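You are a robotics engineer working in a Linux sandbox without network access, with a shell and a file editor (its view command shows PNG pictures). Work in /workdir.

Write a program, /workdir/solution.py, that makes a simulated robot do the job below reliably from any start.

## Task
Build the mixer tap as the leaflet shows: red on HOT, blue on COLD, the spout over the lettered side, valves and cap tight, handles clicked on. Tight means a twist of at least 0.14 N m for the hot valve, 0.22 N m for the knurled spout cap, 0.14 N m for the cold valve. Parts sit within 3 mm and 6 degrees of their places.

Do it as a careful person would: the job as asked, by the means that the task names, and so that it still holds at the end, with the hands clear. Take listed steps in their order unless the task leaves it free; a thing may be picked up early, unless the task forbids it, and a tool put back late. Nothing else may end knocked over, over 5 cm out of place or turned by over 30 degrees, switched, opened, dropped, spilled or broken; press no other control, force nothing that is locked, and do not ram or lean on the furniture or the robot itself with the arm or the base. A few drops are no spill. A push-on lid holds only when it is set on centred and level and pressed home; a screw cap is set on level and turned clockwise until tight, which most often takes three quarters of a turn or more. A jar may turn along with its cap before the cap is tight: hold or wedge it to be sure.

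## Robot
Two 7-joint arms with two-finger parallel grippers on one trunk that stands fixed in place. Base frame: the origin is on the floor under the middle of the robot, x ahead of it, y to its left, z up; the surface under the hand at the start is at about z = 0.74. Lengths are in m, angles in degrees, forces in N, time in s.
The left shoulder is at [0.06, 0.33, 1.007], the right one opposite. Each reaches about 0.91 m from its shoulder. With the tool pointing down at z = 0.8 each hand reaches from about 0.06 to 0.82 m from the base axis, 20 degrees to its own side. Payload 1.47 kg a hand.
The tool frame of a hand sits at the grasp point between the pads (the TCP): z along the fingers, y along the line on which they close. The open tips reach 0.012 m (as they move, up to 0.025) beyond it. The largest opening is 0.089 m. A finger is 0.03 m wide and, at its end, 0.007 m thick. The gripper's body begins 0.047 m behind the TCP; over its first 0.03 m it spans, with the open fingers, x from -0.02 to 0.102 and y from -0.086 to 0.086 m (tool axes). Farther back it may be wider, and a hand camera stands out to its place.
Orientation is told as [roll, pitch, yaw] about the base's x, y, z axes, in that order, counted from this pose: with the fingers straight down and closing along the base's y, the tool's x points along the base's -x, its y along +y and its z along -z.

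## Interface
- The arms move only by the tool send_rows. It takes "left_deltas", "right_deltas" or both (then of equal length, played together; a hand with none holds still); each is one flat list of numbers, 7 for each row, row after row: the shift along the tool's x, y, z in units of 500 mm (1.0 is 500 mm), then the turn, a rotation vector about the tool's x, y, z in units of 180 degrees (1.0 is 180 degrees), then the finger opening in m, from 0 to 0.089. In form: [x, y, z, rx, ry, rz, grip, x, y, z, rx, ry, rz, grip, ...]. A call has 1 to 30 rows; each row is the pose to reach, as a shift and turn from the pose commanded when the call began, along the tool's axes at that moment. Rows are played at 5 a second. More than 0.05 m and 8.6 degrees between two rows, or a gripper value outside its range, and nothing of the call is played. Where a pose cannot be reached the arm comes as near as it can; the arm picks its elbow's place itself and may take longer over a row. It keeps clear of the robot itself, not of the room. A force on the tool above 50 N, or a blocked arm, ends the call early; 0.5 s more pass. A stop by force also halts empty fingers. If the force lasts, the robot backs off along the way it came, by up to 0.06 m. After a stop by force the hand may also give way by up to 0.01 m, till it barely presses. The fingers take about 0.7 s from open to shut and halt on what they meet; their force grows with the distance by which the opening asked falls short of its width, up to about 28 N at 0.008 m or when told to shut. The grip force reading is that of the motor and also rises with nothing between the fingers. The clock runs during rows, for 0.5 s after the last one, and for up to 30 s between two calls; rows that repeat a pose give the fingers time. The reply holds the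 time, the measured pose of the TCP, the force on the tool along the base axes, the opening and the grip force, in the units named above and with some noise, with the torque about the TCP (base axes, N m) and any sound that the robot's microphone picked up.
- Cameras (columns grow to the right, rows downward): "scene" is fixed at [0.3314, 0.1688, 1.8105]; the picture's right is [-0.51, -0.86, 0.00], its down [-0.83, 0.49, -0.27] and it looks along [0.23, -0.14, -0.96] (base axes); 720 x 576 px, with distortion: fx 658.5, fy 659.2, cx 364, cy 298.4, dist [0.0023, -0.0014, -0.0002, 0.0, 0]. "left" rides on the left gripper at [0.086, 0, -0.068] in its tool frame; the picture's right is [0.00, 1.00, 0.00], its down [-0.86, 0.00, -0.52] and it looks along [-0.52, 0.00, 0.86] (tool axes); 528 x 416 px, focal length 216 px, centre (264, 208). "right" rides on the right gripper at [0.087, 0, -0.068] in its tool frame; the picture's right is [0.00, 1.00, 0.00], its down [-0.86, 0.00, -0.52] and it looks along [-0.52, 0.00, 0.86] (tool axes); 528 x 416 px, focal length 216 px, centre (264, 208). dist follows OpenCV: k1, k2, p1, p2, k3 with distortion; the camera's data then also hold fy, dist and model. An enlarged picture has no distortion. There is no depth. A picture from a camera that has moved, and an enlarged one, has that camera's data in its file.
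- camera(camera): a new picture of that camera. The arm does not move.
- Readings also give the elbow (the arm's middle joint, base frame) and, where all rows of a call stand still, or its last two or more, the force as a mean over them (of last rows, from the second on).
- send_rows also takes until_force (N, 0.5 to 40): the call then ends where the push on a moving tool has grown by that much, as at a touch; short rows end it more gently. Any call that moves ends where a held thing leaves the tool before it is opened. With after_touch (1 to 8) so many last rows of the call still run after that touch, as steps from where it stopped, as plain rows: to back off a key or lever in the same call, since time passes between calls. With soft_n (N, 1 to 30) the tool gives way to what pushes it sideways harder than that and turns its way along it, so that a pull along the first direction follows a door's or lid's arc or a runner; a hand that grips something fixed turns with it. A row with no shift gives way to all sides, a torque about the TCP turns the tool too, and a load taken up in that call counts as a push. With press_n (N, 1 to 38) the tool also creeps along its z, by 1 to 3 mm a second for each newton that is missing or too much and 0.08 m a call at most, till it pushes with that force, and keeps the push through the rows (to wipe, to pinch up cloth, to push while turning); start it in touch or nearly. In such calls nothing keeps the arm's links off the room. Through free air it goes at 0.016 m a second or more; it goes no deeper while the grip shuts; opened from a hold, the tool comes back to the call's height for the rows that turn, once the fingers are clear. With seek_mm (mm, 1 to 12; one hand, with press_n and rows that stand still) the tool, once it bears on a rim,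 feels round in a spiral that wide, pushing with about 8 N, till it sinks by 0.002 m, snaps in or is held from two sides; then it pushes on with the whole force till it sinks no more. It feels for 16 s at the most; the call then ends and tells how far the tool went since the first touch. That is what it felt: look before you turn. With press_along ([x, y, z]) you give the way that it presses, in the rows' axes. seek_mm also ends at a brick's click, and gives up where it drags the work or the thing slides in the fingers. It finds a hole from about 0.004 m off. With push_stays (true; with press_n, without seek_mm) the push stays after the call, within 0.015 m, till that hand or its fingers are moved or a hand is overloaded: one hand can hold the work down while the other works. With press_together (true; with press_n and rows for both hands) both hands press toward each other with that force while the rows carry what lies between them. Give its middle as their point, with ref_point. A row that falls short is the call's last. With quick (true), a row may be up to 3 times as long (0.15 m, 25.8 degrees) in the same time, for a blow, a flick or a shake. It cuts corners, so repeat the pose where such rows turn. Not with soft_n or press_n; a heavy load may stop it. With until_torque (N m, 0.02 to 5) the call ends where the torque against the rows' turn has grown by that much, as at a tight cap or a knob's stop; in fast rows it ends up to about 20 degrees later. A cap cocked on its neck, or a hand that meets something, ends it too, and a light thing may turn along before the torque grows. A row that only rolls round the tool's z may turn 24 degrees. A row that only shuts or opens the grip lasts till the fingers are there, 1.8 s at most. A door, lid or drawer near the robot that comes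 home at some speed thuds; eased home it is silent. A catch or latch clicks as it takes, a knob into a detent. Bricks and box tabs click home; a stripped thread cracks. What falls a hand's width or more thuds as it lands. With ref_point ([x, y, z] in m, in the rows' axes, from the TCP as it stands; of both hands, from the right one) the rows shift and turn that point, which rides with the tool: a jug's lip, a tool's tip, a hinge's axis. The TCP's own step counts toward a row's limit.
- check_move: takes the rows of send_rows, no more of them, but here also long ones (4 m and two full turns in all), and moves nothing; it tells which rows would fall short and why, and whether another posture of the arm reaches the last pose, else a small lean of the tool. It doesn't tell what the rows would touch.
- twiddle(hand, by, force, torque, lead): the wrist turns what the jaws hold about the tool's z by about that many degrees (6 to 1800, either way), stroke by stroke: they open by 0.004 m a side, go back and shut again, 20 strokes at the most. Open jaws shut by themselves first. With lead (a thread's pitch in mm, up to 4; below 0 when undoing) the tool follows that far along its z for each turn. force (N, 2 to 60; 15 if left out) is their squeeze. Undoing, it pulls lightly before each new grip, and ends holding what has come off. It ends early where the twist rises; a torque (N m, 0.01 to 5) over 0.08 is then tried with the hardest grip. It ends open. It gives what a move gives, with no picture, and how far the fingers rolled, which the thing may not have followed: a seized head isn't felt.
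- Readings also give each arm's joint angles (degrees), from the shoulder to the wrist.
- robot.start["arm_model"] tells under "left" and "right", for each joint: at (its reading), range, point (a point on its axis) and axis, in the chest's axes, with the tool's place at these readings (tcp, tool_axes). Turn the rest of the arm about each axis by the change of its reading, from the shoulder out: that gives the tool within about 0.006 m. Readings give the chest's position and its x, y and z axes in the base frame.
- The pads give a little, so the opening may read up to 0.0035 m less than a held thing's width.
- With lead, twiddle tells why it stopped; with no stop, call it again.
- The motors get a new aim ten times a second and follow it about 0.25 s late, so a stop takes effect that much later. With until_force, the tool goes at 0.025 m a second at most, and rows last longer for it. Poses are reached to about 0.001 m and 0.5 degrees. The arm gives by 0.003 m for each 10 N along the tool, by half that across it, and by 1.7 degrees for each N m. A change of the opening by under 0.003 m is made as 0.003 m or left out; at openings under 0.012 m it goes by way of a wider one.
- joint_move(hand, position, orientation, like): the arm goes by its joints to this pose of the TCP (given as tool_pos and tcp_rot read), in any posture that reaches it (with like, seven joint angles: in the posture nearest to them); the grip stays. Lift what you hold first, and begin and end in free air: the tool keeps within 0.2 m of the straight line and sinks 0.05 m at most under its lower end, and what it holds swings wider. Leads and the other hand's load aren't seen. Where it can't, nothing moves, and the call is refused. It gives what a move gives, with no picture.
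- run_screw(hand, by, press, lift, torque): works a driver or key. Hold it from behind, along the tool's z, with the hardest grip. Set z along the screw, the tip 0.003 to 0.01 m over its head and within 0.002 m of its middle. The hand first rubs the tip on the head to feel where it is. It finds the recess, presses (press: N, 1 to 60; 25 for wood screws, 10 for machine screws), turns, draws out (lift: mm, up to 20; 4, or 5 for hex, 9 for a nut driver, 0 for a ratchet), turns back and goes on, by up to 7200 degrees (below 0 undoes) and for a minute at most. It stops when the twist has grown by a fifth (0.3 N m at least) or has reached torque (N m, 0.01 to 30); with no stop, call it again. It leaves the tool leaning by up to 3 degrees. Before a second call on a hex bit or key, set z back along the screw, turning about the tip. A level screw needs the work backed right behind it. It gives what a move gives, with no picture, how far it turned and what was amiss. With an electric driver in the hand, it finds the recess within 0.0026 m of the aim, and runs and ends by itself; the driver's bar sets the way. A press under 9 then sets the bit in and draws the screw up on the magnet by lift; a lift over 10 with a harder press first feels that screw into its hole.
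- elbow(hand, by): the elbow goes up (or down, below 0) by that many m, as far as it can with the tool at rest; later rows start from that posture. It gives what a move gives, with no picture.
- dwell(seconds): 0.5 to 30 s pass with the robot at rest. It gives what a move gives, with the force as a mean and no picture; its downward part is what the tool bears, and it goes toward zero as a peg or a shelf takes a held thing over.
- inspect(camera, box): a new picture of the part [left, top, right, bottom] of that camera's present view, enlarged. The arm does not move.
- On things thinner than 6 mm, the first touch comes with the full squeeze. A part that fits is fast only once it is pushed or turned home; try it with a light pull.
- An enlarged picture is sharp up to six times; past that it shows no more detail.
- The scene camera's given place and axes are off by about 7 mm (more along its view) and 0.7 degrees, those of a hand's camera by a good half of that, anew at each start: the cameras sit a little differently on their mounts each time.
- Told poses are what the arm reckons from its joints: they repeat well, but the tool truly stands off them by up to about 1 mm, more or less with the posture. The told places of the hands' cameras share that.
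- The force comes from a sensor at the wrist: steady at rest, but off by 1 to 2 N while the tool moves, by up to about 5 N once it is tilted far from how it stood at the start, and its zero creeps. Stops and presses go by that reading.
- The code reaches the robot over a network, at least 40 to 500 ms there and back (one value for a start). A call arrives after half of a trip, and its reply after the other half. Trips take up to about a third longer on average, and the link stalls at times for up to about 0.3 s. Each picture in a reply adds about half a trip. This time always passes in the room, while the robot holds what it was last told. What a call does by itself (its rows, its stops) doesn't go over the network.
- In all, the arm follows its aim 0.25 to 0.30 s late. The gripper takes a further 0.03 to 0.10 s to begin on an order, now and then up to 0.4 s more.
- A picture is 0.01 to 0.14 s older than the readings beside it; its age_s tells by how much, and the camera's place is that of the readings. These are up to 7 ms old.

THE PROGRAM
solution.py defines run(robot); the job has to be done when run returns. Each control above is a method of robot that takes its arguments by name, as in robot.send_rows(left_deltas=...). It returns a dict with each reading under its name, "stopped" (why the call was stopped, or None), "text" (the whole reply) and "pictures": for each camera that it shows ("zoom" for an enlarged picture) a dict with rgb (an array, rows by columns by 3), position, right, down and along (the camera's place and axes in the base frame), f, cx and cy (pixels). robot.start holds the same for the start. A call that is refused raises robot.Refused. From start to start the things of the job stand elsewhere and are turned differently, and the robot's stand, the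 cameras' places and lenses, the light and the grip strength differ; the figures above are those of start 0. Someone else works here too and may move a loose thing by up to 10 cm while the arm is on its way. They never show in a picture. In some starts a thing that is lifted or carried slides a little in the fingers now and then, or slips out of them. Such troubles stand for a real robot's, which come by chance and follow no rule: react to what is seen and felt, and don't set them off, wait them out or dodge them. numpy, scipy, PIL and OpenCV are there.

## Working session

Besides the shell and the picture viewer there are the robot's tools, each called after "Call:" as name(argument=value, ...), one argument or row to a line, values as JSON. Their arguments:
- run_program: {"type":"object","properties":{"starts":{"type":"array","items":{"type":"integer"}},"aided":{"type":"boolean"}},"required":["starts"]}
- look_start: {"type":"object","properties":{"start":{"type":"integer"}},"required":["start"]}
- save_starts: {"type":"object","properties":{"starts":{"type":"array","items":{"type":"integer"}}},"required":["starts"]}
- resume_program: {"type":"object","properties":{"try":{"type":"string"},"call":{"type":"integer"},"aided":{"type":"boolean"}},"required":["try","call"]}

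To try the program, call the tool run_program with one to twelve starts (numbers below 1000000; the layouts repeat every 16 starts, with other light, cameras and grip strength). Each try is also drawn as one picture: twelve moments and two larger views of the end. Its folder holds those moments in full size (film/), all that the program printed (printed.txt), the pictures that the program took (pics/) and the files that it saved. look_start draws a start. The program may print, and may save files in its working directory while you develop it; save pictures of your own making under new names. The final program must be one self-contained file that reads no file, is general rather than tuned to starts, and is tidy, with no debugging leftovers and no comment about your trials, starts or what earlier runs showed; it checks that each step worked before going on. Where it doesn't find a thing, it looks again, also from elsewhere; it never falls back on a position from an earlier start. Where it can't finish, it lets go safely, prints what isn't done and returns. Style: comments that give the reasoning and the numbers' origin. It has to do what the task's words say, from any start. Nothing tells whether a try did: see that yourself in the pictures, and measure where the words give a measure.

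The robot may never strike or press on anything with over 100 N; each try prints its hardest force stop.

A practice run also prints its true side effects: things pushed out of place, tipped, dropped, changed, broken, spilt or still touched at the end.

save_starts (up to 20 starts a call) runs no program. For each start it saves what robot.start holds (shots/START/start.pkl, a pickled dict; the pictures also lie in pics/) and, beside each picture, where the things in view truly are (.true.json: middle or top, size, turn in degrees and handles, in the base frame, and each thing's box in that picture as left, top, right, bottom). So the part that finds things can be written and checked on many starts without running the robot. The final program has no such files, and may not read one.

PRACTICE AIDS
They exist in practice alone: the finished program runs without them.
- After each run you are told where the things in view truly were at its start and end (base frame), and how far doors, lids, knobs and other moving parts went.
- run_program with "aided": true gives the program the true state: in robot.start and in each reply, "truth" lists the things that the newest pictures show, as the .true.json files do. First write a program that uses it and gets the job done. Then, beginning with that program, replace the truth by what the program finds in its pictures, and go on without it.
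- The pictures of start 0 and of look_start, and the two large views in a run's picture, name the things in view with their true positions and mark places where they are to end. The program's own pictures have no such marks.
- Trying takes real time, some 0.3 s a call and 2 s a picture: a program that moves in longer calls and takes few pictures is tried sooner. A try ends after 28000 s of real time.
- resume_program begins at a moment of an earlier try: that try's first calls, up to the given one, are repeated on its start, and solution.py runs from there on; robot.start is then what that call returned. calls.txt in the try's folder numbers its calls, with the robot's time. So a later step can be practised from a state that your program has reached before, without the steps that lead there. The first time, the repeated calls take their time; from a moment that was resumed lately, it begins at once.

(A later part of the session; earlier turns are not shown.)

```bash
cd /workdir; cat dev/src/c_vision.py dev/src/d_arm.py
```

```text
# -------------------------------------------------------------------- vision

# Priors of a fit, as standard deviations of shifts (mm) and turns (degrees) in x, y, z.
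STANDING = (20, 20, 0.02, 0.02, 0.02, 20)       # rests flat on a known surface
LEANING = (20, 20, 2, 6, 6, 20)                 # rests on it in some other way
FREE = (20, 20, 20, 30, 30, 30)


class View:
    """A hand camera's picture.  Its pose includes the arm's present camera calibration."""

    def __init__(self, picture, arm):
        self.arm, self.rgb = arm, picture['rgb']
        self.focal = float(picture['f'])
        self.centre = np.array([picture['cx'], picture['cy']]) - 0.5    # pixel 0 spans 0 to 1
        self.told = camera_pose(picture)
        self.hand = Body(arm.shape(arm.width), arm.pose)

    @property
    def pose(self):
        return self.told @ self.arm.correction

    def project(self, points):
        """Pixel positions of points, and the size of a pixel there."""
        local = apply(inverse(self.pose), points)
        depth = np.maximum(local[..., 2], 1.0)
        return local[..., :2] * (self.focal / depth)[..., None] + self.centre, depth / self.focal

    def ground(self, pixels, height):
        """Where the rays through these pixels meet a level plane."""
        pixels = np.asarray(pixels, float)
        rays = np.concatenate([(pixels - self.centre) / self.focal,
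                               np.ones_like(pixels[..., :1])], -1) @ self.pose[:3, :3].T
        eye = self.pose[:3, 3]
        return eye + rays * ((height - eye[2]) / np.minimum(rays[..., 2], -1e-3))[..., None]

    def inside(self, pixels, margin=3):
        return ((pixels > margin) & (pixels < np.array(self.rgb.shape[1::-1]) - 1 - margin)).all(-1)

    @lru_cache(maxsize=8)       # a map takes some 2 MB, so only the latest ones are kept
    def tone(self, blur):
        # The square root evens out the contrast of edges in light and in shade.
        return cv2.GaussianBlur(np.sqrt(self.rgb.astype(np.float32)), (0, 0), blur)

    def directions(self, blur):
        """Edge directions as (cos, sin) of twice the angle: length 1 at a clear edge, 0 on
        plain ground.  `blur` (pixels) is how far off an edge still counts."""
        return self._directions(2 ** (round(2 * np.log2(max(blur, 0.7))) / 2))

    @lru_cache(maxsize=24)
    def _directions(self, blur):
        smooth = self.tone(max(0.6, 0.6 * blur))
        gx, gy = (cv2.Sobel(smooth, cv2.CV_32F, *order) / 8 for order in ((1, 0), (0, 1)))
        xx, yy, xy = (cv2.GaussianBlur((a * b).sum(2), (0, 0), 0.6 * blur)
                      for a, b in ((gx, gx), (gy, gy), (gx, gy)))
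        # Grain and the wood's figure set the floor under which a gradient is no edge.
        total = xx + yy + 5 * np.median(xx + yy) + (0.1 / max(1.0, 0.6 * blur)) ** 2
        return np.dstack([(xx - yy) / total, 2 * xy / total])

    @lru_cache(maxsize=16)
    def mask(self, colour):
        """1 where the picture has that colour.  The bounds keep out wood, brass and teal."""
        r, g, b = np.moveaxis(cv2.GaussianBlur(self.rgb, (0, 0), 0.8).astype(np.float32), 2, 0)
        if colour == 'red':
            found = (r > 1.6 * g + 12) & (r - g > 4 * (g - b))
        else:
            found = (b > 1.25 * r + 12) & (b - g > 0.3 * (b - r))
        return found.astype(np.uint8)

    def unhidden(self, points, bodies, near=0.0):
        """Which points have a free line of sight, tested in steps along it from `near` on."""
        eye = self.pose[:3, 3]
        along = np.r_[1:6, 6:20:2, 20:130:5]
        rays = points[:, None] + unit(eye - points)[:, None] * along[along > near][:, None]
        free = np.ones(len(points), bool)
        for body in bodies:
            free &= (body.distance(rays, cap=1.0) > -0.25).all(1)
        return free

    @cached_property
    def hand_depth(self):
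        """For every fourth pixel, how far its ray goes till it is within 1 mm of the gripper."""
        eye = self.pose[:3, 3]
        cells = grid(np.arange(0, self.rgb.shape[0], 4), np.arange(0, self.rgb.shape[1], 4))
        rays = unit(np.c_[(cells[:, ::-1] - self.centre) / self.focal, np.ones(len(cells))])
        rays = rays @ self.pose[:3, :3].T
        depth = np.full(len(cells), 45.0)       # start beyond the camera's own housing
        going = np.ones(len(cells), bool)
        for _ in range(24):                     # each ray strides by its distance to the hand
            room = self.hand.distance(eye + rays[going] * depth[going, None]) - 1
            depth[going] += np.maximum(room, 0)
            going[going] = (room > 0.2) & (depth[going] < 170)
        depth[depth >= 170] = 1e4
        return depth.reshape(-(-self.rgb.shape[0] // 4), -1).astype(np.float32)

    def edges(self, body, others=()):
        """The body's edge points that this view should show, with their tangents."""
        points, tangents = body.shape.outline(apply(inverse(body.pose), self.pose[:3, 3]))
        points, tangents = apply(body.pose, points), tangents @ body.pose[:3, :3].T
        shown = self.unhidden(points, [body, *others])
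        return points[shown], tangents[shown]

    def normals(self, points, tangents):
        along = unit(self.project(points + 0.2 * tangents)[0] - self.project(points)[0])
        return np.stack([-along[..., 1], along[..., 0]], -1)

    def shows(self, points):
        """Which points are in the picture and not behind the gripper."""
        pixels = self.project(points)[0]
        reach = look_up(self.hand_depth, pixels / 4, cv2.INTER_NEAREST, cv2.BORDER_REPLICATE)
        return self.inside(pixels) & (reach > length(points - self.pose[:3, 3]) - 3)


def camera_pose(picture):
    pose = shift(*(np.array(picture['position']) * 1000))
    axes = np.array([picture['right'], picture['down'], picture['along']]).T
    pose[:3, :3] = Rotation.from_matrix(axes).as_matrix()
    return pose


def look_up(image, pixels, how=cv2.INTER_LINEAR, border=cv2.BORDER_CONSTANT):
    flat = pixels.reshape(-1, 2).astype(np.float32)
    padded = np.resize(flat, (len(flat) // 1024 + 1, 1024, 2))     # remap wants a picture
    values = cv2.remap(image, padded, None, how, borderMode=border)
    return values.reshape(-1, *image.shape[2:])[:len(flat)].reshape(pixels.shape[:-1] + image.shape[2:])


def evidence(body, views, offsets, tolerance, others=()):
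    """For each offset of the body: the sum over its edge points of how well the pictures bear
    them out (from -1 to 1), and how many are in view; and the most that a view could show."""
    total, count, expected = np.zeros(len(offsets)), np.zeros(len(offsets)), 1.0
    for view in views:
        points, tangents = view.edges(body, others)
        if not len(points):
            continue
        expected = max(expected, len(points))
        normal = view.normals(points, tangents)
        wanted = np.c_[normal[:, 0] ** 2 - normal[:, 1] ** 2, 2 * normal[:, 0] * normal[:, 1]]
        directions = view.directions(tolerance / view.project(body.middle)[1])
        moved = points + offsets[:, None]
        shown = view.shows(moved)
        found = (look_up(directions, view.project(moved)[0]) * wanted).sum(-1)
        total += (found * shown).sum(1)
        count += shown.sum(1)
    return total, count, expected


def support(body, views, offsets, tolerance, others=()):
    """The mean evidence at each offset: about 0.7 to 0.9 where the body is, under 0.4 elsewhere.
    A few edge points in view are not enough."""
    total, count, expected = evidence(body, views, offsets, tolerance, others)
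    return total / np.maximum(count, min(0.6 * expected, 60))


def tint(body, views, others=()):
    """The share of a coloured part's coloured surface that shows its colour."""
    skin = body.shape.skin
    if body.name == 'valve':
        skin = skin[np.hypot(skin[:, 0], skin[:, 1]) > 12]
    points = apply(body.pose, body.shape.middle + 0.8 * (skin - body.shape.middle))
    values = []
    for view in views:
        shown = view.shows(points) & view.unhidden(points, others)
        values.extend(look_up(view.mask(body.colour), view.project(points[shown])[0]))
    return np.mean(values) if values else 0.0


def match_edges(view, points, tangents, reach):
    """For each point the best edge within `reach` mm across its tangent: how far off it lies
    (mm), how that changes as the point moves, how far it is to be trusted, and a pixel's size."""
    pixels, size = view.project(points)
    normal = view.normals(points, tangents)
    span = max(reach / np.median(size), 2.0)
    offsets = steps(span + 1, 0.5)
    profile = look_up(view.tone(1.0), pixels[:, None] + normal[:, None] * offsets[:, None],
                      cv2.INTER_CUBIC, cv2.BORDER_REPLICATE)
    slope = length(profile[:, 2:] - profile[:, :-2])
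    before, here, after = slope[:, :-2], slope[:, 1:-1], slope[:, 2:]
    worth = here * (here > before) * (here >= after) * np.exp(-1.5 * (offsets[2:-2] / span) ** 2)
    best = np.arange(len(points)), worth.argmax(1)
    bend = np.minimum(before[best] - 2 * here[best] + after[best], -1e-6)
    off = offsets[2:-2][best[1]] + np.clip(0.25 * (before[best] - after[best]) / bend, -0.5, 0.5)
    across = np.c_[normal, -(normal * (pixels - view.centre)).sum(1) / view.focal]
    trust = np.minimum(here[best] / 0.6, 1) * (worth[best] > 0.12)
    return off * size, across @ view.pose[:3, :3].T, trust, size


def merit(body, views, others=()):
    """How well a fitted body matches the pictures: 0.55 to 0.85 if it is the right one, 0.3 on
    other things.  Half is for edges that run the right way, half for their lying just there."""
    close = [np.zeros(1)]
    for view in views:
        points, tangents = view.edges(body, others)
        shown = view.shows(points)
        if shown.sum() >= 6:
            off, _, trust, size = match_edges(view, points[shown], tangents[shown], 1.5)
            close.append(trust * np.exp(-(off / (0.3 + 0.5 * size)) ** 2))
    close = np.concatenate(close)
    return (support(body, views, HERE, 0.9, others)[0] + close.sum() / max(len(close), 40)) / 2


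def fit(body, views, reaches, prior, others=(), frame=np.eye(4), calibrate=None):
    """Move the body onto the edges in the views, by robust least squares over shrinking
    `reaches`.  `prior` is along the axes of `frame`.  With `calibrate`, the mounting of that
    arm's camera is solved for too."""
    body = body.at(body.pose)
    # The cameras sit off by some 4 mm (more along their view) and 0.4 degrees.
    spread = np.r_[prior, (5, 5, 9, 0.5, 0.5, 0.5) if calibrate else [1e-6] * 6]
    moved = np.zeros(12)
    for reach in reaches:
        pivot = shift(*body.middle) @ axes_of(frame)
        rows, offs, weights = [np.zeros((0, 12))], [[]], [[]]
        for view in views:
            points, tangents = view.edges(body, others)
            shown = view.shows(points)
            if shown.sum() < 6:
                continue
            off, across, trust, size = match_edges(view, points[shown], tangents[shown], reach)
            columns = []
            for base, sign in ((pivot, 1), (view.pose, -1)):
                local, push = apply(inverse(base), points[shown]), sign * across @ base[:3, :3]
                columns += [push, np.radians(np.cross(local, push))]
            rows.append(np.hstack(columns))
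            offs.append(off)
            # Neighbouring points share their errors, so each counts for less than its 0.3 pixels.
            weights.append(trust / np.maximum(1.4 * size, 0.2) ** 2)
        rows, offs, weights = np.vstack(rows), np.concatenate(offs), np.concatenate(weights)
        step = np.zeros(12)
        for scale in (reach, reach / 2, reach / 4, reach / 4):
            robust = weights / (1 + ((rows @ step - offs) / scale) ** 2)
            step = np.linalg.solve(rows.T @ (rows * robust[:, None]) + np.diag(spread ** -2.0),
                                   rows.T @ (robust * offs) - moved / spread ** 2)
        moved += step
        body.pose = pivot @ shift(*step[:3]) @ turn(*step[3:6]) @ inverse(pivot) @ body.pose
        if calibrate:
            calibrate.correction = calibrate.correction @ shift(*step[6:9]) @ turn(*step[9:])
    return body


# ---------------------------------------------------------------------- arms

DOWN = np.diag([-1.0, 1.0, -1.0, 1.0])      # the tool's axes at roll, pitch and yaw 0
OPEN = 89.0
SHUT = 0.0
GIVE = np.array([0.15, 0.15, 0.3])          # mm for each N, with the tool upright


def tool_pose(position, yaw, lean=(0.0, 0.0)):
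    """The tool at a yaw, then leant by a level rotation vector."""
    return shift(*position) @ turn(*lean) @ turn(z=yaw) @ DOWN


def yaw_and_lean(pose):
    lean = swing(-UP, pose[:3, 2])
    return bearing(-(lean.T @ pose)[:3, 0]), turn_of(lean)[:2]


class Arm:
    def __init__(self, robot, side):
        self.robot, self.side = robot, side
        self.sign = 1 if side == 'left' else -1
        model, chest = robot.start['arm_model'][side], robot.start['chest position']
        self.shoulder = (np.array(model['point'][1]) + chest) * 1000
        self.reply = robot.start
        self.grip = OPEN
        self.picture = robot.start['pictures'][side]
        self.mount = inverse(self.pose) @ camera_pose(self.picture)
        self.correction, self.calibrated = np.eye(4), False
        self.shapes = {}
        self.first = View(self.picture, self)
        self.heard = ''

    def read(self, name):
        return np.array(self.reply[f'{self.side}_{name}'])

    @property
    def pose(self):
        pose = shift(*(self.read('tool_pos') * 1000))
        pose[:3, :3] = Rotation.from_euler('xyz', self.read('tcp_rot'), degrees=True).as_matrix()
        return pose @ DOWN

    @property
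    def width(self):
        return float(self.read('gripper_width')) * 1000

    def shape(self, width):
        width = int(round(width))
        if width not in self.shapes:
            self.shapes[width] = hand_shape(width, self.mount)
        return self.shapes[width]

    def posture(self, pose):
        """With the elbow up: the reach to spare (mm), the wrist's bend, and the last joint's
        angle from the middle of its range.  From the arm's model: upper arm 298, forearm 351,
        then 76 across and 247 along the tool."""
        axis = pose[:3, 2]
        out = pose[:3, 3] - 247 * axis - self.shoulder
        out = out - 76 * unit(out - axis * (out @ axis))
        span = length(out)
        dip = np.arccos(np.clip((351 ** 2 + span ** 2 - 298 ** 2) / (2 * 351 * span), -1, 1))
        dip += np.radians(13)       # the forearm is cranked by 77 mm in 343
        under = unit(unit(out) * unit(out)[2] - UP)
        forearm = unit(out) * np.cos(dip) + under * np.sin(dip)
        # A tool that points higher than the forearm is reached only by way of a straight wrist.
        over = max(between(axis, under * np.cos(dip) - unit(out) * np.sin(dip)) - 90, 0)
        return 649 - span, between(forearm, axis) - 2 * over, bearing(forearm @ pose[:3, :3])

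    def ease(self, pose):
        """How comfortably the arm takes this pose: below 0 it can't, 1 is as good as any.  It
        must be neither stretched nor folded, nor its wrist straight or wound to its end."""
        spare, bend, roll = self.posture(pose)
        return min((spare - 3) / 40, (410 - spare) / 50, (bend - 15) / 20, (160 - abs(roll)) / 35, 1.0)

    def send(self, poses, grips=None, **options):
        """Play rows through these poses, 30 to a call; returns why it stopped, if it did.
        Rows are reckoned from the measured pose, which makes up for the arm's lag."""
        grips = grips or [self.grip] * len(poses)
        for first in range(0, len(poses), 30):
            back, rows = inverse(self.pose), []
            for pose, self.grip in zip(poses[first:first + 30], grips[first:]):
                step = back @ pose
                rows += [*(step[:3, 3] / 500), *(turn_of(step) / 180), self.grip / 1000]
            self.reply = self.robot.send_rows(
                **{f'{self.side}_deltas': [float(value) for value in rows]}, **options)
            self.heard += str(self.reply.get('heard') or '')
            if self.reply['stopped']:
                return self.reply['stopped']
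        return None

    def way(self, start, goal, stride=35.0):
        """Poses along the straight way to the goal.  The yaw goes the way round on which the
        camera never points at the shoulder, for there the last joint meets its end."""
        ends = []
        for pose in (start, goal):
            yaw, lean = yaw_and_lean(pose)
            nominal = bearing(pose[:3, 3] - self.shoulder) + 180 * self.sign + self.posture(pose)[2]
            ends.append(np.r_[pose[:3, 3], nominal + wrapped(yaw - nominal), lean])
        change = ends[1] - ends[0]
        # Rows may differ by 50 mm and 8.6 degrees; the first also makes up a tracking error.
        count = int(max(length(change[:3]) / stride, length(change[3:]) / 7.5)) + 1
        return [tool_pose(v[:3], v[3], v[4:]) for v in np.linspace(*ends, count + 1)[1:]]

    def error(self, goal):
        step = inverse(self.pose) @ goal
        return length(step[:3, 3]), length(turn_of(step))

    def through(self, goals, stride):
        poses = [self.pose]
        for goal in goals:
            if length((goal - poses[-1])[:3]).max() > 0.002:
                poses += self.way(poses[-1], goal, stride)
        return poses[1:] + poses[-1:]

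    def move(self, *goals, stride=40.0):
        """Go through the goals in straight lines."""
        for ahead in (goals, goals[-1:]):
            stopped = self.send(self.through(ahead, stride))
            miss, twist = self.error(goals[-1])
            if stopped or miss > 40 or twist > 10:
                break
            if miss < 6 and twist < 3:
                return
        raise Trouble(f'the {self.side} arm {stopped or "fell short"}')

    def feel(self, *goals, force=5.0):
        """Go slowly through the goals till something pushes back; returns the mm still to go."""
        self.send(self.through(goals, 4.5), until_force=force)
        return self.error(goals[-1])[0]

    def ease_off(self, rest):
        """Take the load off the tool, which gives 0.3 mm for each N along it and half that across.
        `rest` is what the force read in free air."""
        self.send([shift(*((self.read('wrist_force') - rest) * GIVE)) @ self.pose] * 3)

    def push(self, most, rest):
        """Push down in steps of some 6 N till something snaps in or `most` N are reached.  Left
        to itself the arm would push sideways too, so each step yields to that."""
        self.heard = ''
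        for _ in range(20):
            load = self.read('wrist_force') - rest
            if 'snap' in self.heard or load[2] > most - 1:
                break
            change = np.r_[load[:2], -min(most - load[2], 6.5)]
            if self.send([shift(*(change * GIVE)) @ self.pose] * 3):
                break
        self.ease_off(rest)

    def set_grip(self, width):
        self.grip = float(np.clip(width, SHUT, OPEN))
        self.send([self.pose] * 2)

    @property
    def twisted(self):
        """Rows let the elbow wander.  With it up, the third joint is near 0; far from there
        the first three joints soon meet their ends."""
        return abs(self.read('joint angles')[2]) > 70

    def untwist(self, goal):
        """Go by the joints to an upright pose in free air, with the elbow up."""
        azimuth = bearing(goal[:3, 3] - self.shoulder)
        like = [-self.sign * azimuth, 10, 0, 100, 0, 80, self.sign * self.posture(goal)[2]]
        angles = Rotation.from_matrix((goal @ DOWN)[:3, :3]).as_euler('xyz', degrees=True)
        self.reply = self.robot.joint_move(hand=self.side, position=(goal[:3, 3] / 1000).tolist(),
                                           orientation=angles.tolist(), like=[float(a) for a in like])

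    def aim(self, point, yaw, distance, slant=None):
        """The tool pose from which the camera looks straight at a point, `slant` degrees off
        the vertical; left out, the tool stays upright."""
        pose = tool_pose((0, 0, 0), yaw)
        if slant is not None:
            pose = pose @ turn(y=between(self.mount[:3, 2], UP) - slant)
        return shift(*(point - apply(pose @ self.mount, distance * UP))) @ pose

    def view(self, points=None):
        """A picture enlarged to hold the points; the sharpest it gets is 6 times."""
        size = np.array(self.picture['rgb'].shape[1::-1], float)
        low, high = np.zeros(2), size
        if points is not None:
            local = apply(inverse(self.pose @ self.mount @ self.correction), points)
            pixels = local[:, :2] / np.maximum(local[:, 2:], 1) * self.picture['f']
            pixels = np.clip(pixels + (self.picture['cx'], self.picture['cy']), 0, size)
            box = size * np.clip((np.ptp(pixels, axis=0) / size).max(), 1 / 6, 1)
            low = np.clip((pixels.min(0) + pixels.max(0) - box) / 2, 0, size - box)
            high = low + box
        reply = self.robot.inspect(camera=self.side, box=[int(round(v)) for v in (*low, *high)])
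        return View(reply['pictures']['zoom'], self)
```

```bash
cd /workdir; cat dev/src/e_plan.py; sed -n 1,215p dev/src/f_bench.py
```

```text
# ------------------------------------------------------------------ planning

# Where the pads take a part: its width there, and from where to where along its axis.
WAIST = {'base ring': (52, 0, 9), 'glide ring': (38, 0, 9), 'shroud': (41, 8, 30),
         'cap': (38, 1, 17), 'spout': (18, -12, 12), 'handle': (57, 14, 22), 'valve': (26, 17, 33)}
# The turn about its axis after which a part looks the same; the others are round.
PERIOD = {'valve': 60, 'handle': 90, 'spout': 360}
# Held by its barrel the spout swings nose down, so the pads take the bend of its neck, where it
# balances.  This is the tool's pose there; the camera is on the barrel's side.
NECK = shift(36, 0, 36) @ DOWN
# Fallen on its side it is taken by the rising stretch of the neck, the axis of this frame.
RISER = shift(54, 0, 41) @ turn(y=46.6)


class Hold:
    """A way to grip a part: the tool's pose in the part's frame, the width between the pads,
    and the opening with which they come down.  A makeshift hold will do to move the part."""

    def __init__(self, pose, width, spare, makeshift=False):
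        self.pose, self.width, self.opening = pose, width, width + 2 * spare
        self.makeshift = makeshift or abs(pose[2, 1]) > 0.9     # or the pads are on its ends


def space_at(points, others, cap=30.0):
    """The distance of each point from the table and from the bodies."""
    return np.min([points[..., 2] - TABLE, *(body.distance(points, cap) for body in others)], axis=0)


def hold_for(part, axes, width, span, spare, lowest, others):
    """The hold with these tool axes that has most of the span between the pads.  The finger
    tips keep 2 mm off all that is near, and stay above the height `lowest` on the part."""
    across, deep = grid(steps(12, 2), np.arange(-3.5, 24)).T        # the span's middle on the pad
    origins = span.mean(0) - np.c_[across, 0 * deep, tip_reach(width) - deep] @ axes[:3, :3].T
    sides = np.array([0, spare, spare + 7]) + width / 2
    tips = grid(steps(15, 7.5), np.r_[sides, -sides], [tip_reach(width)]) @ axes[:3, :3].T
    # Seen along the closing line, the span is a stroke that crosses the pad.
    stroke = np.linspace(-0.5, 0.5, 17)[:, None] * ((span[1] - span[0]) @ axes[:3, :3])
    inside = (np.abs(across + stroke[:, :1]) < 14.5) & (deep - stroke[:, 2:] > 1)
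    worth = inside.mean(0) - 0.012 * np.abs(across) - 0.004 * np.abs(deep - 9)
    usable = (worth > 0.3) & (origins[:, 2] + tips[:, 2].min() > lowest)
    origins, worth = origins[usable], worth[usable]
    points = apply(part.pose, origins[:, None] + tips)
    worth += 0.06 * np.minimum(space_at(points + 4 * UP, others, 6.0).min(1), 5.0)
    worth[space_at(points, others, 6.0).min(1) < 1.7] = 0
    if worth.any():
        return Hold(shift(*origins[worth.argmax()]) @ axes, width, spare)
    return None


def holds(part, lean, spare, stood, others):
    """Holds with the pads beside the part's axis, on a line that slopes by 38 degrees at most,
    and the tool leant about that line.  `stood` says that the part is to be set on its foot."""
    width, *span = WAIST[part.name]
    if part.name == 'spout' and part.tilt < 30:
        return [Hold(NECK @ turn(y=lean) @ turn(z=side), width, spare, side > 0) for side in (0, 180)]
    axis, up = RISER if part.name == 'spout' else np.eye(4), part.pose[2, :3]
    span, lowest = apply(axis, np.outer(span, UP)), 1.7 if stood else -np.inf
    spins = [(spin, width) for spin in bearing(up @ axis[:3, :3]) + np.arange(0, 360, 15)]
    if part.name in ('valve', 'handle'):
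        spins = [(spin, width) for spin in range(0, 360, PERIOD[part.name])]
    if part.name == 'valve' and part.tilt < 30:
        lowest = 16.0       # its thread sinks 13 mm into the seat
    elif part.name == 'valve':
        spins += [(spin + 30, 30) for spin, _ in spins]     # half way between, the pads read 30
    ways = [((axis @ turn(z=spin))[:3, 1], width, span) for spin, width in spins]
    if part.name == 'handle' and part.tilt > 30:
        # Fallen, it lies on two balls, and the pads take it by the outsides of the other two.
        for spin in (45, 135, 225, 315):
            pair = max(apply(turn(z=spin), [(16, 0, 18.2), (-16, 0, 18.2)]), key=lambda ball: ball @ up)
            ways.append((turn(z=spin)[:3, 1], 43.7, np.array([pair, pair])))
    ways = [(frame_of(line, up), width, span) for line, width, span in ways if abs(line @ up) < 0.62]
    if not stood and abs(part.tilt - 90) < 30 and part.name != 'spout':
        # Hemmed in at its sides, it may still be taken by its two ends.
        hub = part.shape.middle * UP
        ways += [(frame_of(sign * UP, up), 2 * hub[2], np.array([hub, hub])) for sign in (1, -1)]
    others = [body for body in others if body.distance(part.middle[None], 90.0) < 90]
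    found = (hold_for(part, frame @ turn(y=lean) @ DOWN, width, span, spare, lowest, others)
             for frame, width, span in ways)
    return [hold for hold in found if hold]


def backed(tool, by):
    """The tool drawn back off a part: straight up, or along the fingers if one is the higher."""
    return shift(z=by) @ tool if abs(tool[2, 1]) < 0.1 else tool @ shift(z=-by)


def room(arm, tool, widths, others):
    """How well the hand fits at a pose: 0 is no more than just, 1 is ample.  The finger tips
    are meant to come near the floor, so the wider margin is asked of a hand raised by 6 mm."""
    ease = arm.ease(tool), arm.ease(backed(tool, 35)) + 0.05
    if min(ease) < 0:
        return min(ease)
    low = min(gap(Body(arm.shape(width), tool), others) for width in widths)
    if low < 0.8:
        return (low - 0.8) / 10
    raised = gap(Body(arm.shape(max(widths)), shift(z=6) @ tool), others)
    return min(*ease, (low - 0.8) / 0.8, (raised - 0.8) / 6.5, 1.0)


def route(arm, goal, others, held=None):
    """The lowest way up, across and down to the goal on which the hand and its load stay
    clear; failing that, one by way of the free air in front of the shoulder."""
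    start, hand = arm.pose, arm.shape(max(arm.width, arm.grip))

    def clearance(pose):
        least = gap(Body(hand, pose), others)
        return min(least, gap(held.at(pose @ inverse(start) @ held.pose), others)) if held else least

    ends = [(end, clearance(end)) for end in (start, goal)]

    def clear(pose):
        # 22 mm allows for a part that slips; less will do only near the ends of the way.
        wanted = min(22, *(room - 2 + 0.3 * length(pose[:3, 3] - end[:3, 3]) for end, room in ends))
        return clearance(pose) > wanted

    out = unit((start[:3, 3] + goal[:3, 3] - 2 * arm.shoulder) * (1, 1, 0))
    for (detour, most), rise in itertools.product(((False, 220), (True, 220), (True, 20)),
                                                  (0, 15, 30, 50, 75, 100, 130, 170, 220)):
        level = min(start[2, 3], goal[2, 3]) + rise
        corners = [shift(z=np.clip(level - pose[2, 3], 0, most)) @ pose for pose in (start, goal)]
        if detour:
            corners.insert(1, tool_pose(np.r_[(arm.shoulder + 470 * out)[:2], level], bearing(out) + 180))
        poses = [p for a, b in zip(corners, corners[1:]) for p in arm.way(a, b, 15)]
        least = min(0.05, arm.ease(start), arm.ease(goal)) - 0.05
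        if all(arm.ease(pose) > least for pose in poses) and all(map(clear, poses[::-1])):
            return corners + [goal]
    raise Trouble(f'no free way for the {arm.side} arm')

# ------------------------------------------------------------- finding things

SURE = 0.42     # a merit from which a fit is believed
# The tilts at which the parts lie, if not upright: a valve on a flat, perhaps tipped onto its
# thread, and the spout tipped onto its nozzle.
LAID = {'valve': (90, 77), 'spout': (0, 11.3)}
ALONG, ACROSS = np.arange(210, 860, 8), np.arange(-470, 710, 8)     # the table within reach


def surround(body, margin=8.0):
    """The corners of a box round the body."""
    skin = body.shape.skin
    return apply(body.pose, grid(*zip(skin.min(0) - margin, skin.max(0) + margin)))


def square(half, step):
    return grid(steps(half, step), steps(half, step), [0])


def votes(body, views, offsets, tolerance, others=()):
    """Every edge point in view counts for or against, so a body gains nothing by being hidden."""
    total, count, _ = evidence(body, views, offsets, tolerance, others)
    return total - 0.3 * count


def ranked(bodies, views, offsets, tolerance, others=()):
    """Each of these bodies at the best of these offsets, the likeliest first."""
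    found = []
    for body in bodies:
        scores = votes(body, views, offsets, tolerance, others)
        found.append((scores.max(), body.at(shift(*offsets[scores.argmax()]) @ body.pose)))
    return [body for _, body in sorted(found, key=lambda entry: -entry[0])]


def search(bodies, views, offsets, tolerance, others=()):
    return ranked(bodies, views, offsets, tolerance, others)[0]


def spun(body, doubt=6):
    """The body in the turns about its axis that the cameras can tell apart; the spout only in
    those within `doubt` of its present one."""
    spins = steps(doubt, 2) if body.name == 'spout' else np.arange(0, PERIOD.get(body.name, 1), 10)
    return [body.at(body.pose @ turn(z=spin)) for spin in spins]


def resting(kind, place, yaw, tilt, spin):
    """A part with its hub over a place and its lowest point level with it."""
    shape = SHAPES[kind[0]]
    pose = turn(z=yaw) @ turn(y=tilt) @ turn(z=spin) @ shift(z=-shape.middle[2])
    return Body(shape, shift(*(place - apply(pose, shape.skin)[:, 2].min() * UP)) @ pose, *kind)


def blobs(view, colour, height):
    """Where the patches of a colour lie on a level plane, if they are 40 mm2 or more."""
    _, _, stats, middles = cv2.connectedComponentsWithStats(view.mask(colour))
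    places = view.ground(middles[1:], height)
    return places[stats[1:, cv2.CC_STAT_AREA] * view.project(places)[1] ** 2 > 40]


def showing(views, point, count=4):
    """The sharpest views of a point.  With pixels over 1.4 mm any pattern passes for a part."""
    views = [view for view in views
             if view.project(point)[1] < 1.4 and view.shows(point + square(15, 15)).all()]
    return sorted(views, key=lambda view: view.project(point)[1])[:count]


def clutter(views, places, others):
    """How much each place looks like a small thing: edges that run in all directions.  Bare
    wood and the straight rim of a tray give less than 0.1."""
    total, count = np.zeros(len(places)), np.zeros(len(places))
    for view in views:
        shown = view.shows(places)
        shown[shown] = view.unhidden(places[shown], others)
        if shown.any():
            pixels, size = view.project(places[shown])
            edges, spread = view.directions(1.5 / np.median(size)), 13 / np.median(size)
            mixed = (cv2.GaussianBlur(length(edges), (0, 0), spread)
                     - length(cv2.GaussianBlur(edges, (0, 0), spread)))
            total[shown] += look_up(mixed, pixels) / size
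            count[shown] += 1 / size
    return total / np.maximum(count, 1e-6)


def find_deck(views, shape):
    """The deck, from a red and a blue patch that lie as far apart as its two labels."""
    guesses = []
    for view in views:
        for red, blue in itertools.product(*(blobs(view, c, TABLE + LABEL[c][2]) for c in LABEL)):
            if abs(length(blue - red) - length(LABEL['blue'] - LABEL['red'])) < 12:
                pose = shift(*red) @ turn(z=bearing(blue - red)) @ shift(*-LABEL['red'])
                guess = Body(shape, pose, 'deck')
                guesses.append((support(guess, [view], HERE, 2.5)[0], guess))
    score, deck = max(guesses, key=lambda guess: guess[0], default=(0, None))
    if score < 0.35:
        raise Trouble('the deck is not to be seen')
    return deck


def find_large(name, views, middle, half, yaws):
    """A tray or the leaflet, by its outline.  Other straight edges can mislead a coarse search,
    so its 20 best places are each searched finely."""
    turned = [Body(SHAPES[name], shift(*middle, TABLE) @ turn(z=yaw), name) for yaw in yaws]
    offsets, guesses = square(half, 14), []
    scores = np.array([support(body, views, offsets, 8) for body in turned])
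    for _ in range(20):
        which, where = np.unravel_index(scores.argmax(), scores.shape)
        scores[:, length(offsets - offsets[where]) < 25] = -1
        pose = shift(*offsets[where]) @ turned[which].pose
        near = [turned[0].at(pose @ turn(z=yaw)) for yaw in steps(4, 2)]
        guesses.append(search(near, views, square(12, 4), 3))
    body = fit(max(guesses, key=lambda body: support(body, views, HERE, 2.5)[0]), views, (6, 4, 3), STANDING)
    if support(body, views, HERE, 2)[0] < 0.4:
        raise Trouble(f'the {name} is not to be seen')
    return body


def as_laid(kind, views, place, others):
    """A part's best fit, as it would lie on level ground within 20 mm of a place, and its merit."""
    name, colour = kind
    if colour and not any((length(blobs(view, colour, place[2] + 20) - place - 20 * UP) < 40).any()
                          for view in views):
        return 0.0, None
    found = []
    for tilt in LAID.get(name, (0,)):
        yaws = np.arange(0, 360 if tilt else PERIOD.get(name, 1), 15)
        ways = [resting(kind, place, yaw, tilt, 30 * (name == 'valve')) for yaw in yaws]
        body = search(ways, views, square(21, 3), 2.5, others)
        if len(ways) > 1:
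            pivot = shift(*body.hub)
            ways = [body.at(pivot @ turn(z=yaw) @ inverse(pivot) @ body.pose) for yaw in steps(18, 3)]
            body = search(ways, views, square(3, 1.5), 1.8, others)
        body = fit(body, views, (3, 2, 1.5, 1.2), LEANING if tilt else STANDING, others)
        if not colour or tint(body, views, others) > 0.3:
            # A colour is a further proof, and so is the spout's size: its edges don't match by chance.
            found.append((merit(body, views, others) + 0.1 * bool(colour or name == 'spout'), body))
    return max(found, key=lambda guess: guess[0], default=(0.0, None))


def as_fallen(kind, views, spots, others):
    """Rough fits of a part in any attitude, with its hub at any of the spots.  A coarse search, by
    colour if it has one, gives six places, and a fine search the eight best attitudes at each."""
    name, colour = kind
    shape, centre = SHAPES['barrel' if name == 'spout' else name], spots.mean(0)
    tilts = np.arange(0, 91 if name == 'glide ring' else 181, 18)    # that ring has no top side
    ways = [turn(z=yaw) @ turn(y=tilt) @ turn(z=spin) @ shift(*-shape.middle) for tilt in tilts
            for yaw in np.linspace(0, 360, int(20 * np.sin(np.radians(tilt))) + 1, endpoint=False)
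            for spin in np.arange(0, PERIOD[name] if colour else 1, 22.5)]
    if colour:
        patches = (cv2.GaussianBlur(np.float32(view.mask(colour)), (0, 0), 8 / view.project(centre)[1])
                   for view in views)
        scores = sum(look_up(patch, view.project(spots)[0]) for patch, view in zip(patches, views))
    else:
        scores = np.max([votes(Body(shape, shift(*centre) @ way), views, spots - centre, 4.5)
                         for way in ways], axis=0)
    for _ in range(6):
        spot = spots[scores.argmax()]
        scores[length(spots - spot) < 15] = -np.inf
        bodies = [Body(shape, shift(*spot) @ way, *kind) for way in ways]
        for body in ranked(bodies, views, grid(*[steps(7, 3.5)] * 3), 2.5)[:8]:
            if name == 'spout':
                # The barrel is found first, then the way that the neck points.
                pose = fit(body, views, (4, 3, 2, 1.5), FREE, others).pose
                bodies = [Body(SHAPES[name], pose @ turn(z=spin), *kind) for spin in range(0, 360, 8)]
                body = search(bodies, views, HERE, 3.5, others)
            yield body


# --------------------------------------------------------------------- bench

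class Bench:
    """The two arms, and what is known to be on the table."""

    def __init__(self, robot):
        self.robot = robot
        self.left, self.right = Arm(robot, 'left'), Arm(robot, 'right')
        self.deck = None
        self.fixtures = []      # trays and the leaflet
        self.holders = []       # the trays' collars and the peg under the spout
        self.loose = []         # parts that are not on the deck yet
        self.fitted = {}        # for each step done its part, with a pose in the deck's frame
        self.spots = grid(ALONG, ACROSS, [TABLE])
        self.busy = self.usual_clutter = None       # the spots' clutter, now and at the start

    def others(self, *but):
        return [body for body in (self.deck, *self.fixtures, *self.holders, *self.loose)
                if body and body not in but]

    def floor(self, points):
        """The height of the table, tray or deck under points."""
        heights = np.full(np.shape(points)[:-1], TABLE)
        for body in (*self.fixtures, self.deck):
            if body.name in FLOORS:
                *half, height = FLOORS[body.name]
                heights[(np.abs(apply(inverse(body.pose), points)[..., :2]) < half).all(-1)] += height
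        return heights

    def site(self, fitting, height=0.0):
        return self.deck.pose @ shift(*FITTING[fitting], height)

    def mount(self, step, part):
        """From now on the part counts as a piece of the deck; with None, that of the step doesn't."""
        self.fitted.pop(step, None)
        if part:
            self.loose.remove(part)
            self.fitted[step] = part.at(inverse(self.deck.pose) @ part.pose)
        self.deck.shape = deck_shape()
        for piece in self.fitted.values():
            self.deck.shape.add(piece.shape, piece.pose)

    def park(self, arm):
        """High over its own side of the table, out of the other arm's way."""
        place = np.array([510.0, 520 * arm.sign, 1000])
        goal = tool_pose(place, bearing(place - arm.shoulder) + 180)
        if arm.error(goal)[0] > 10:
```

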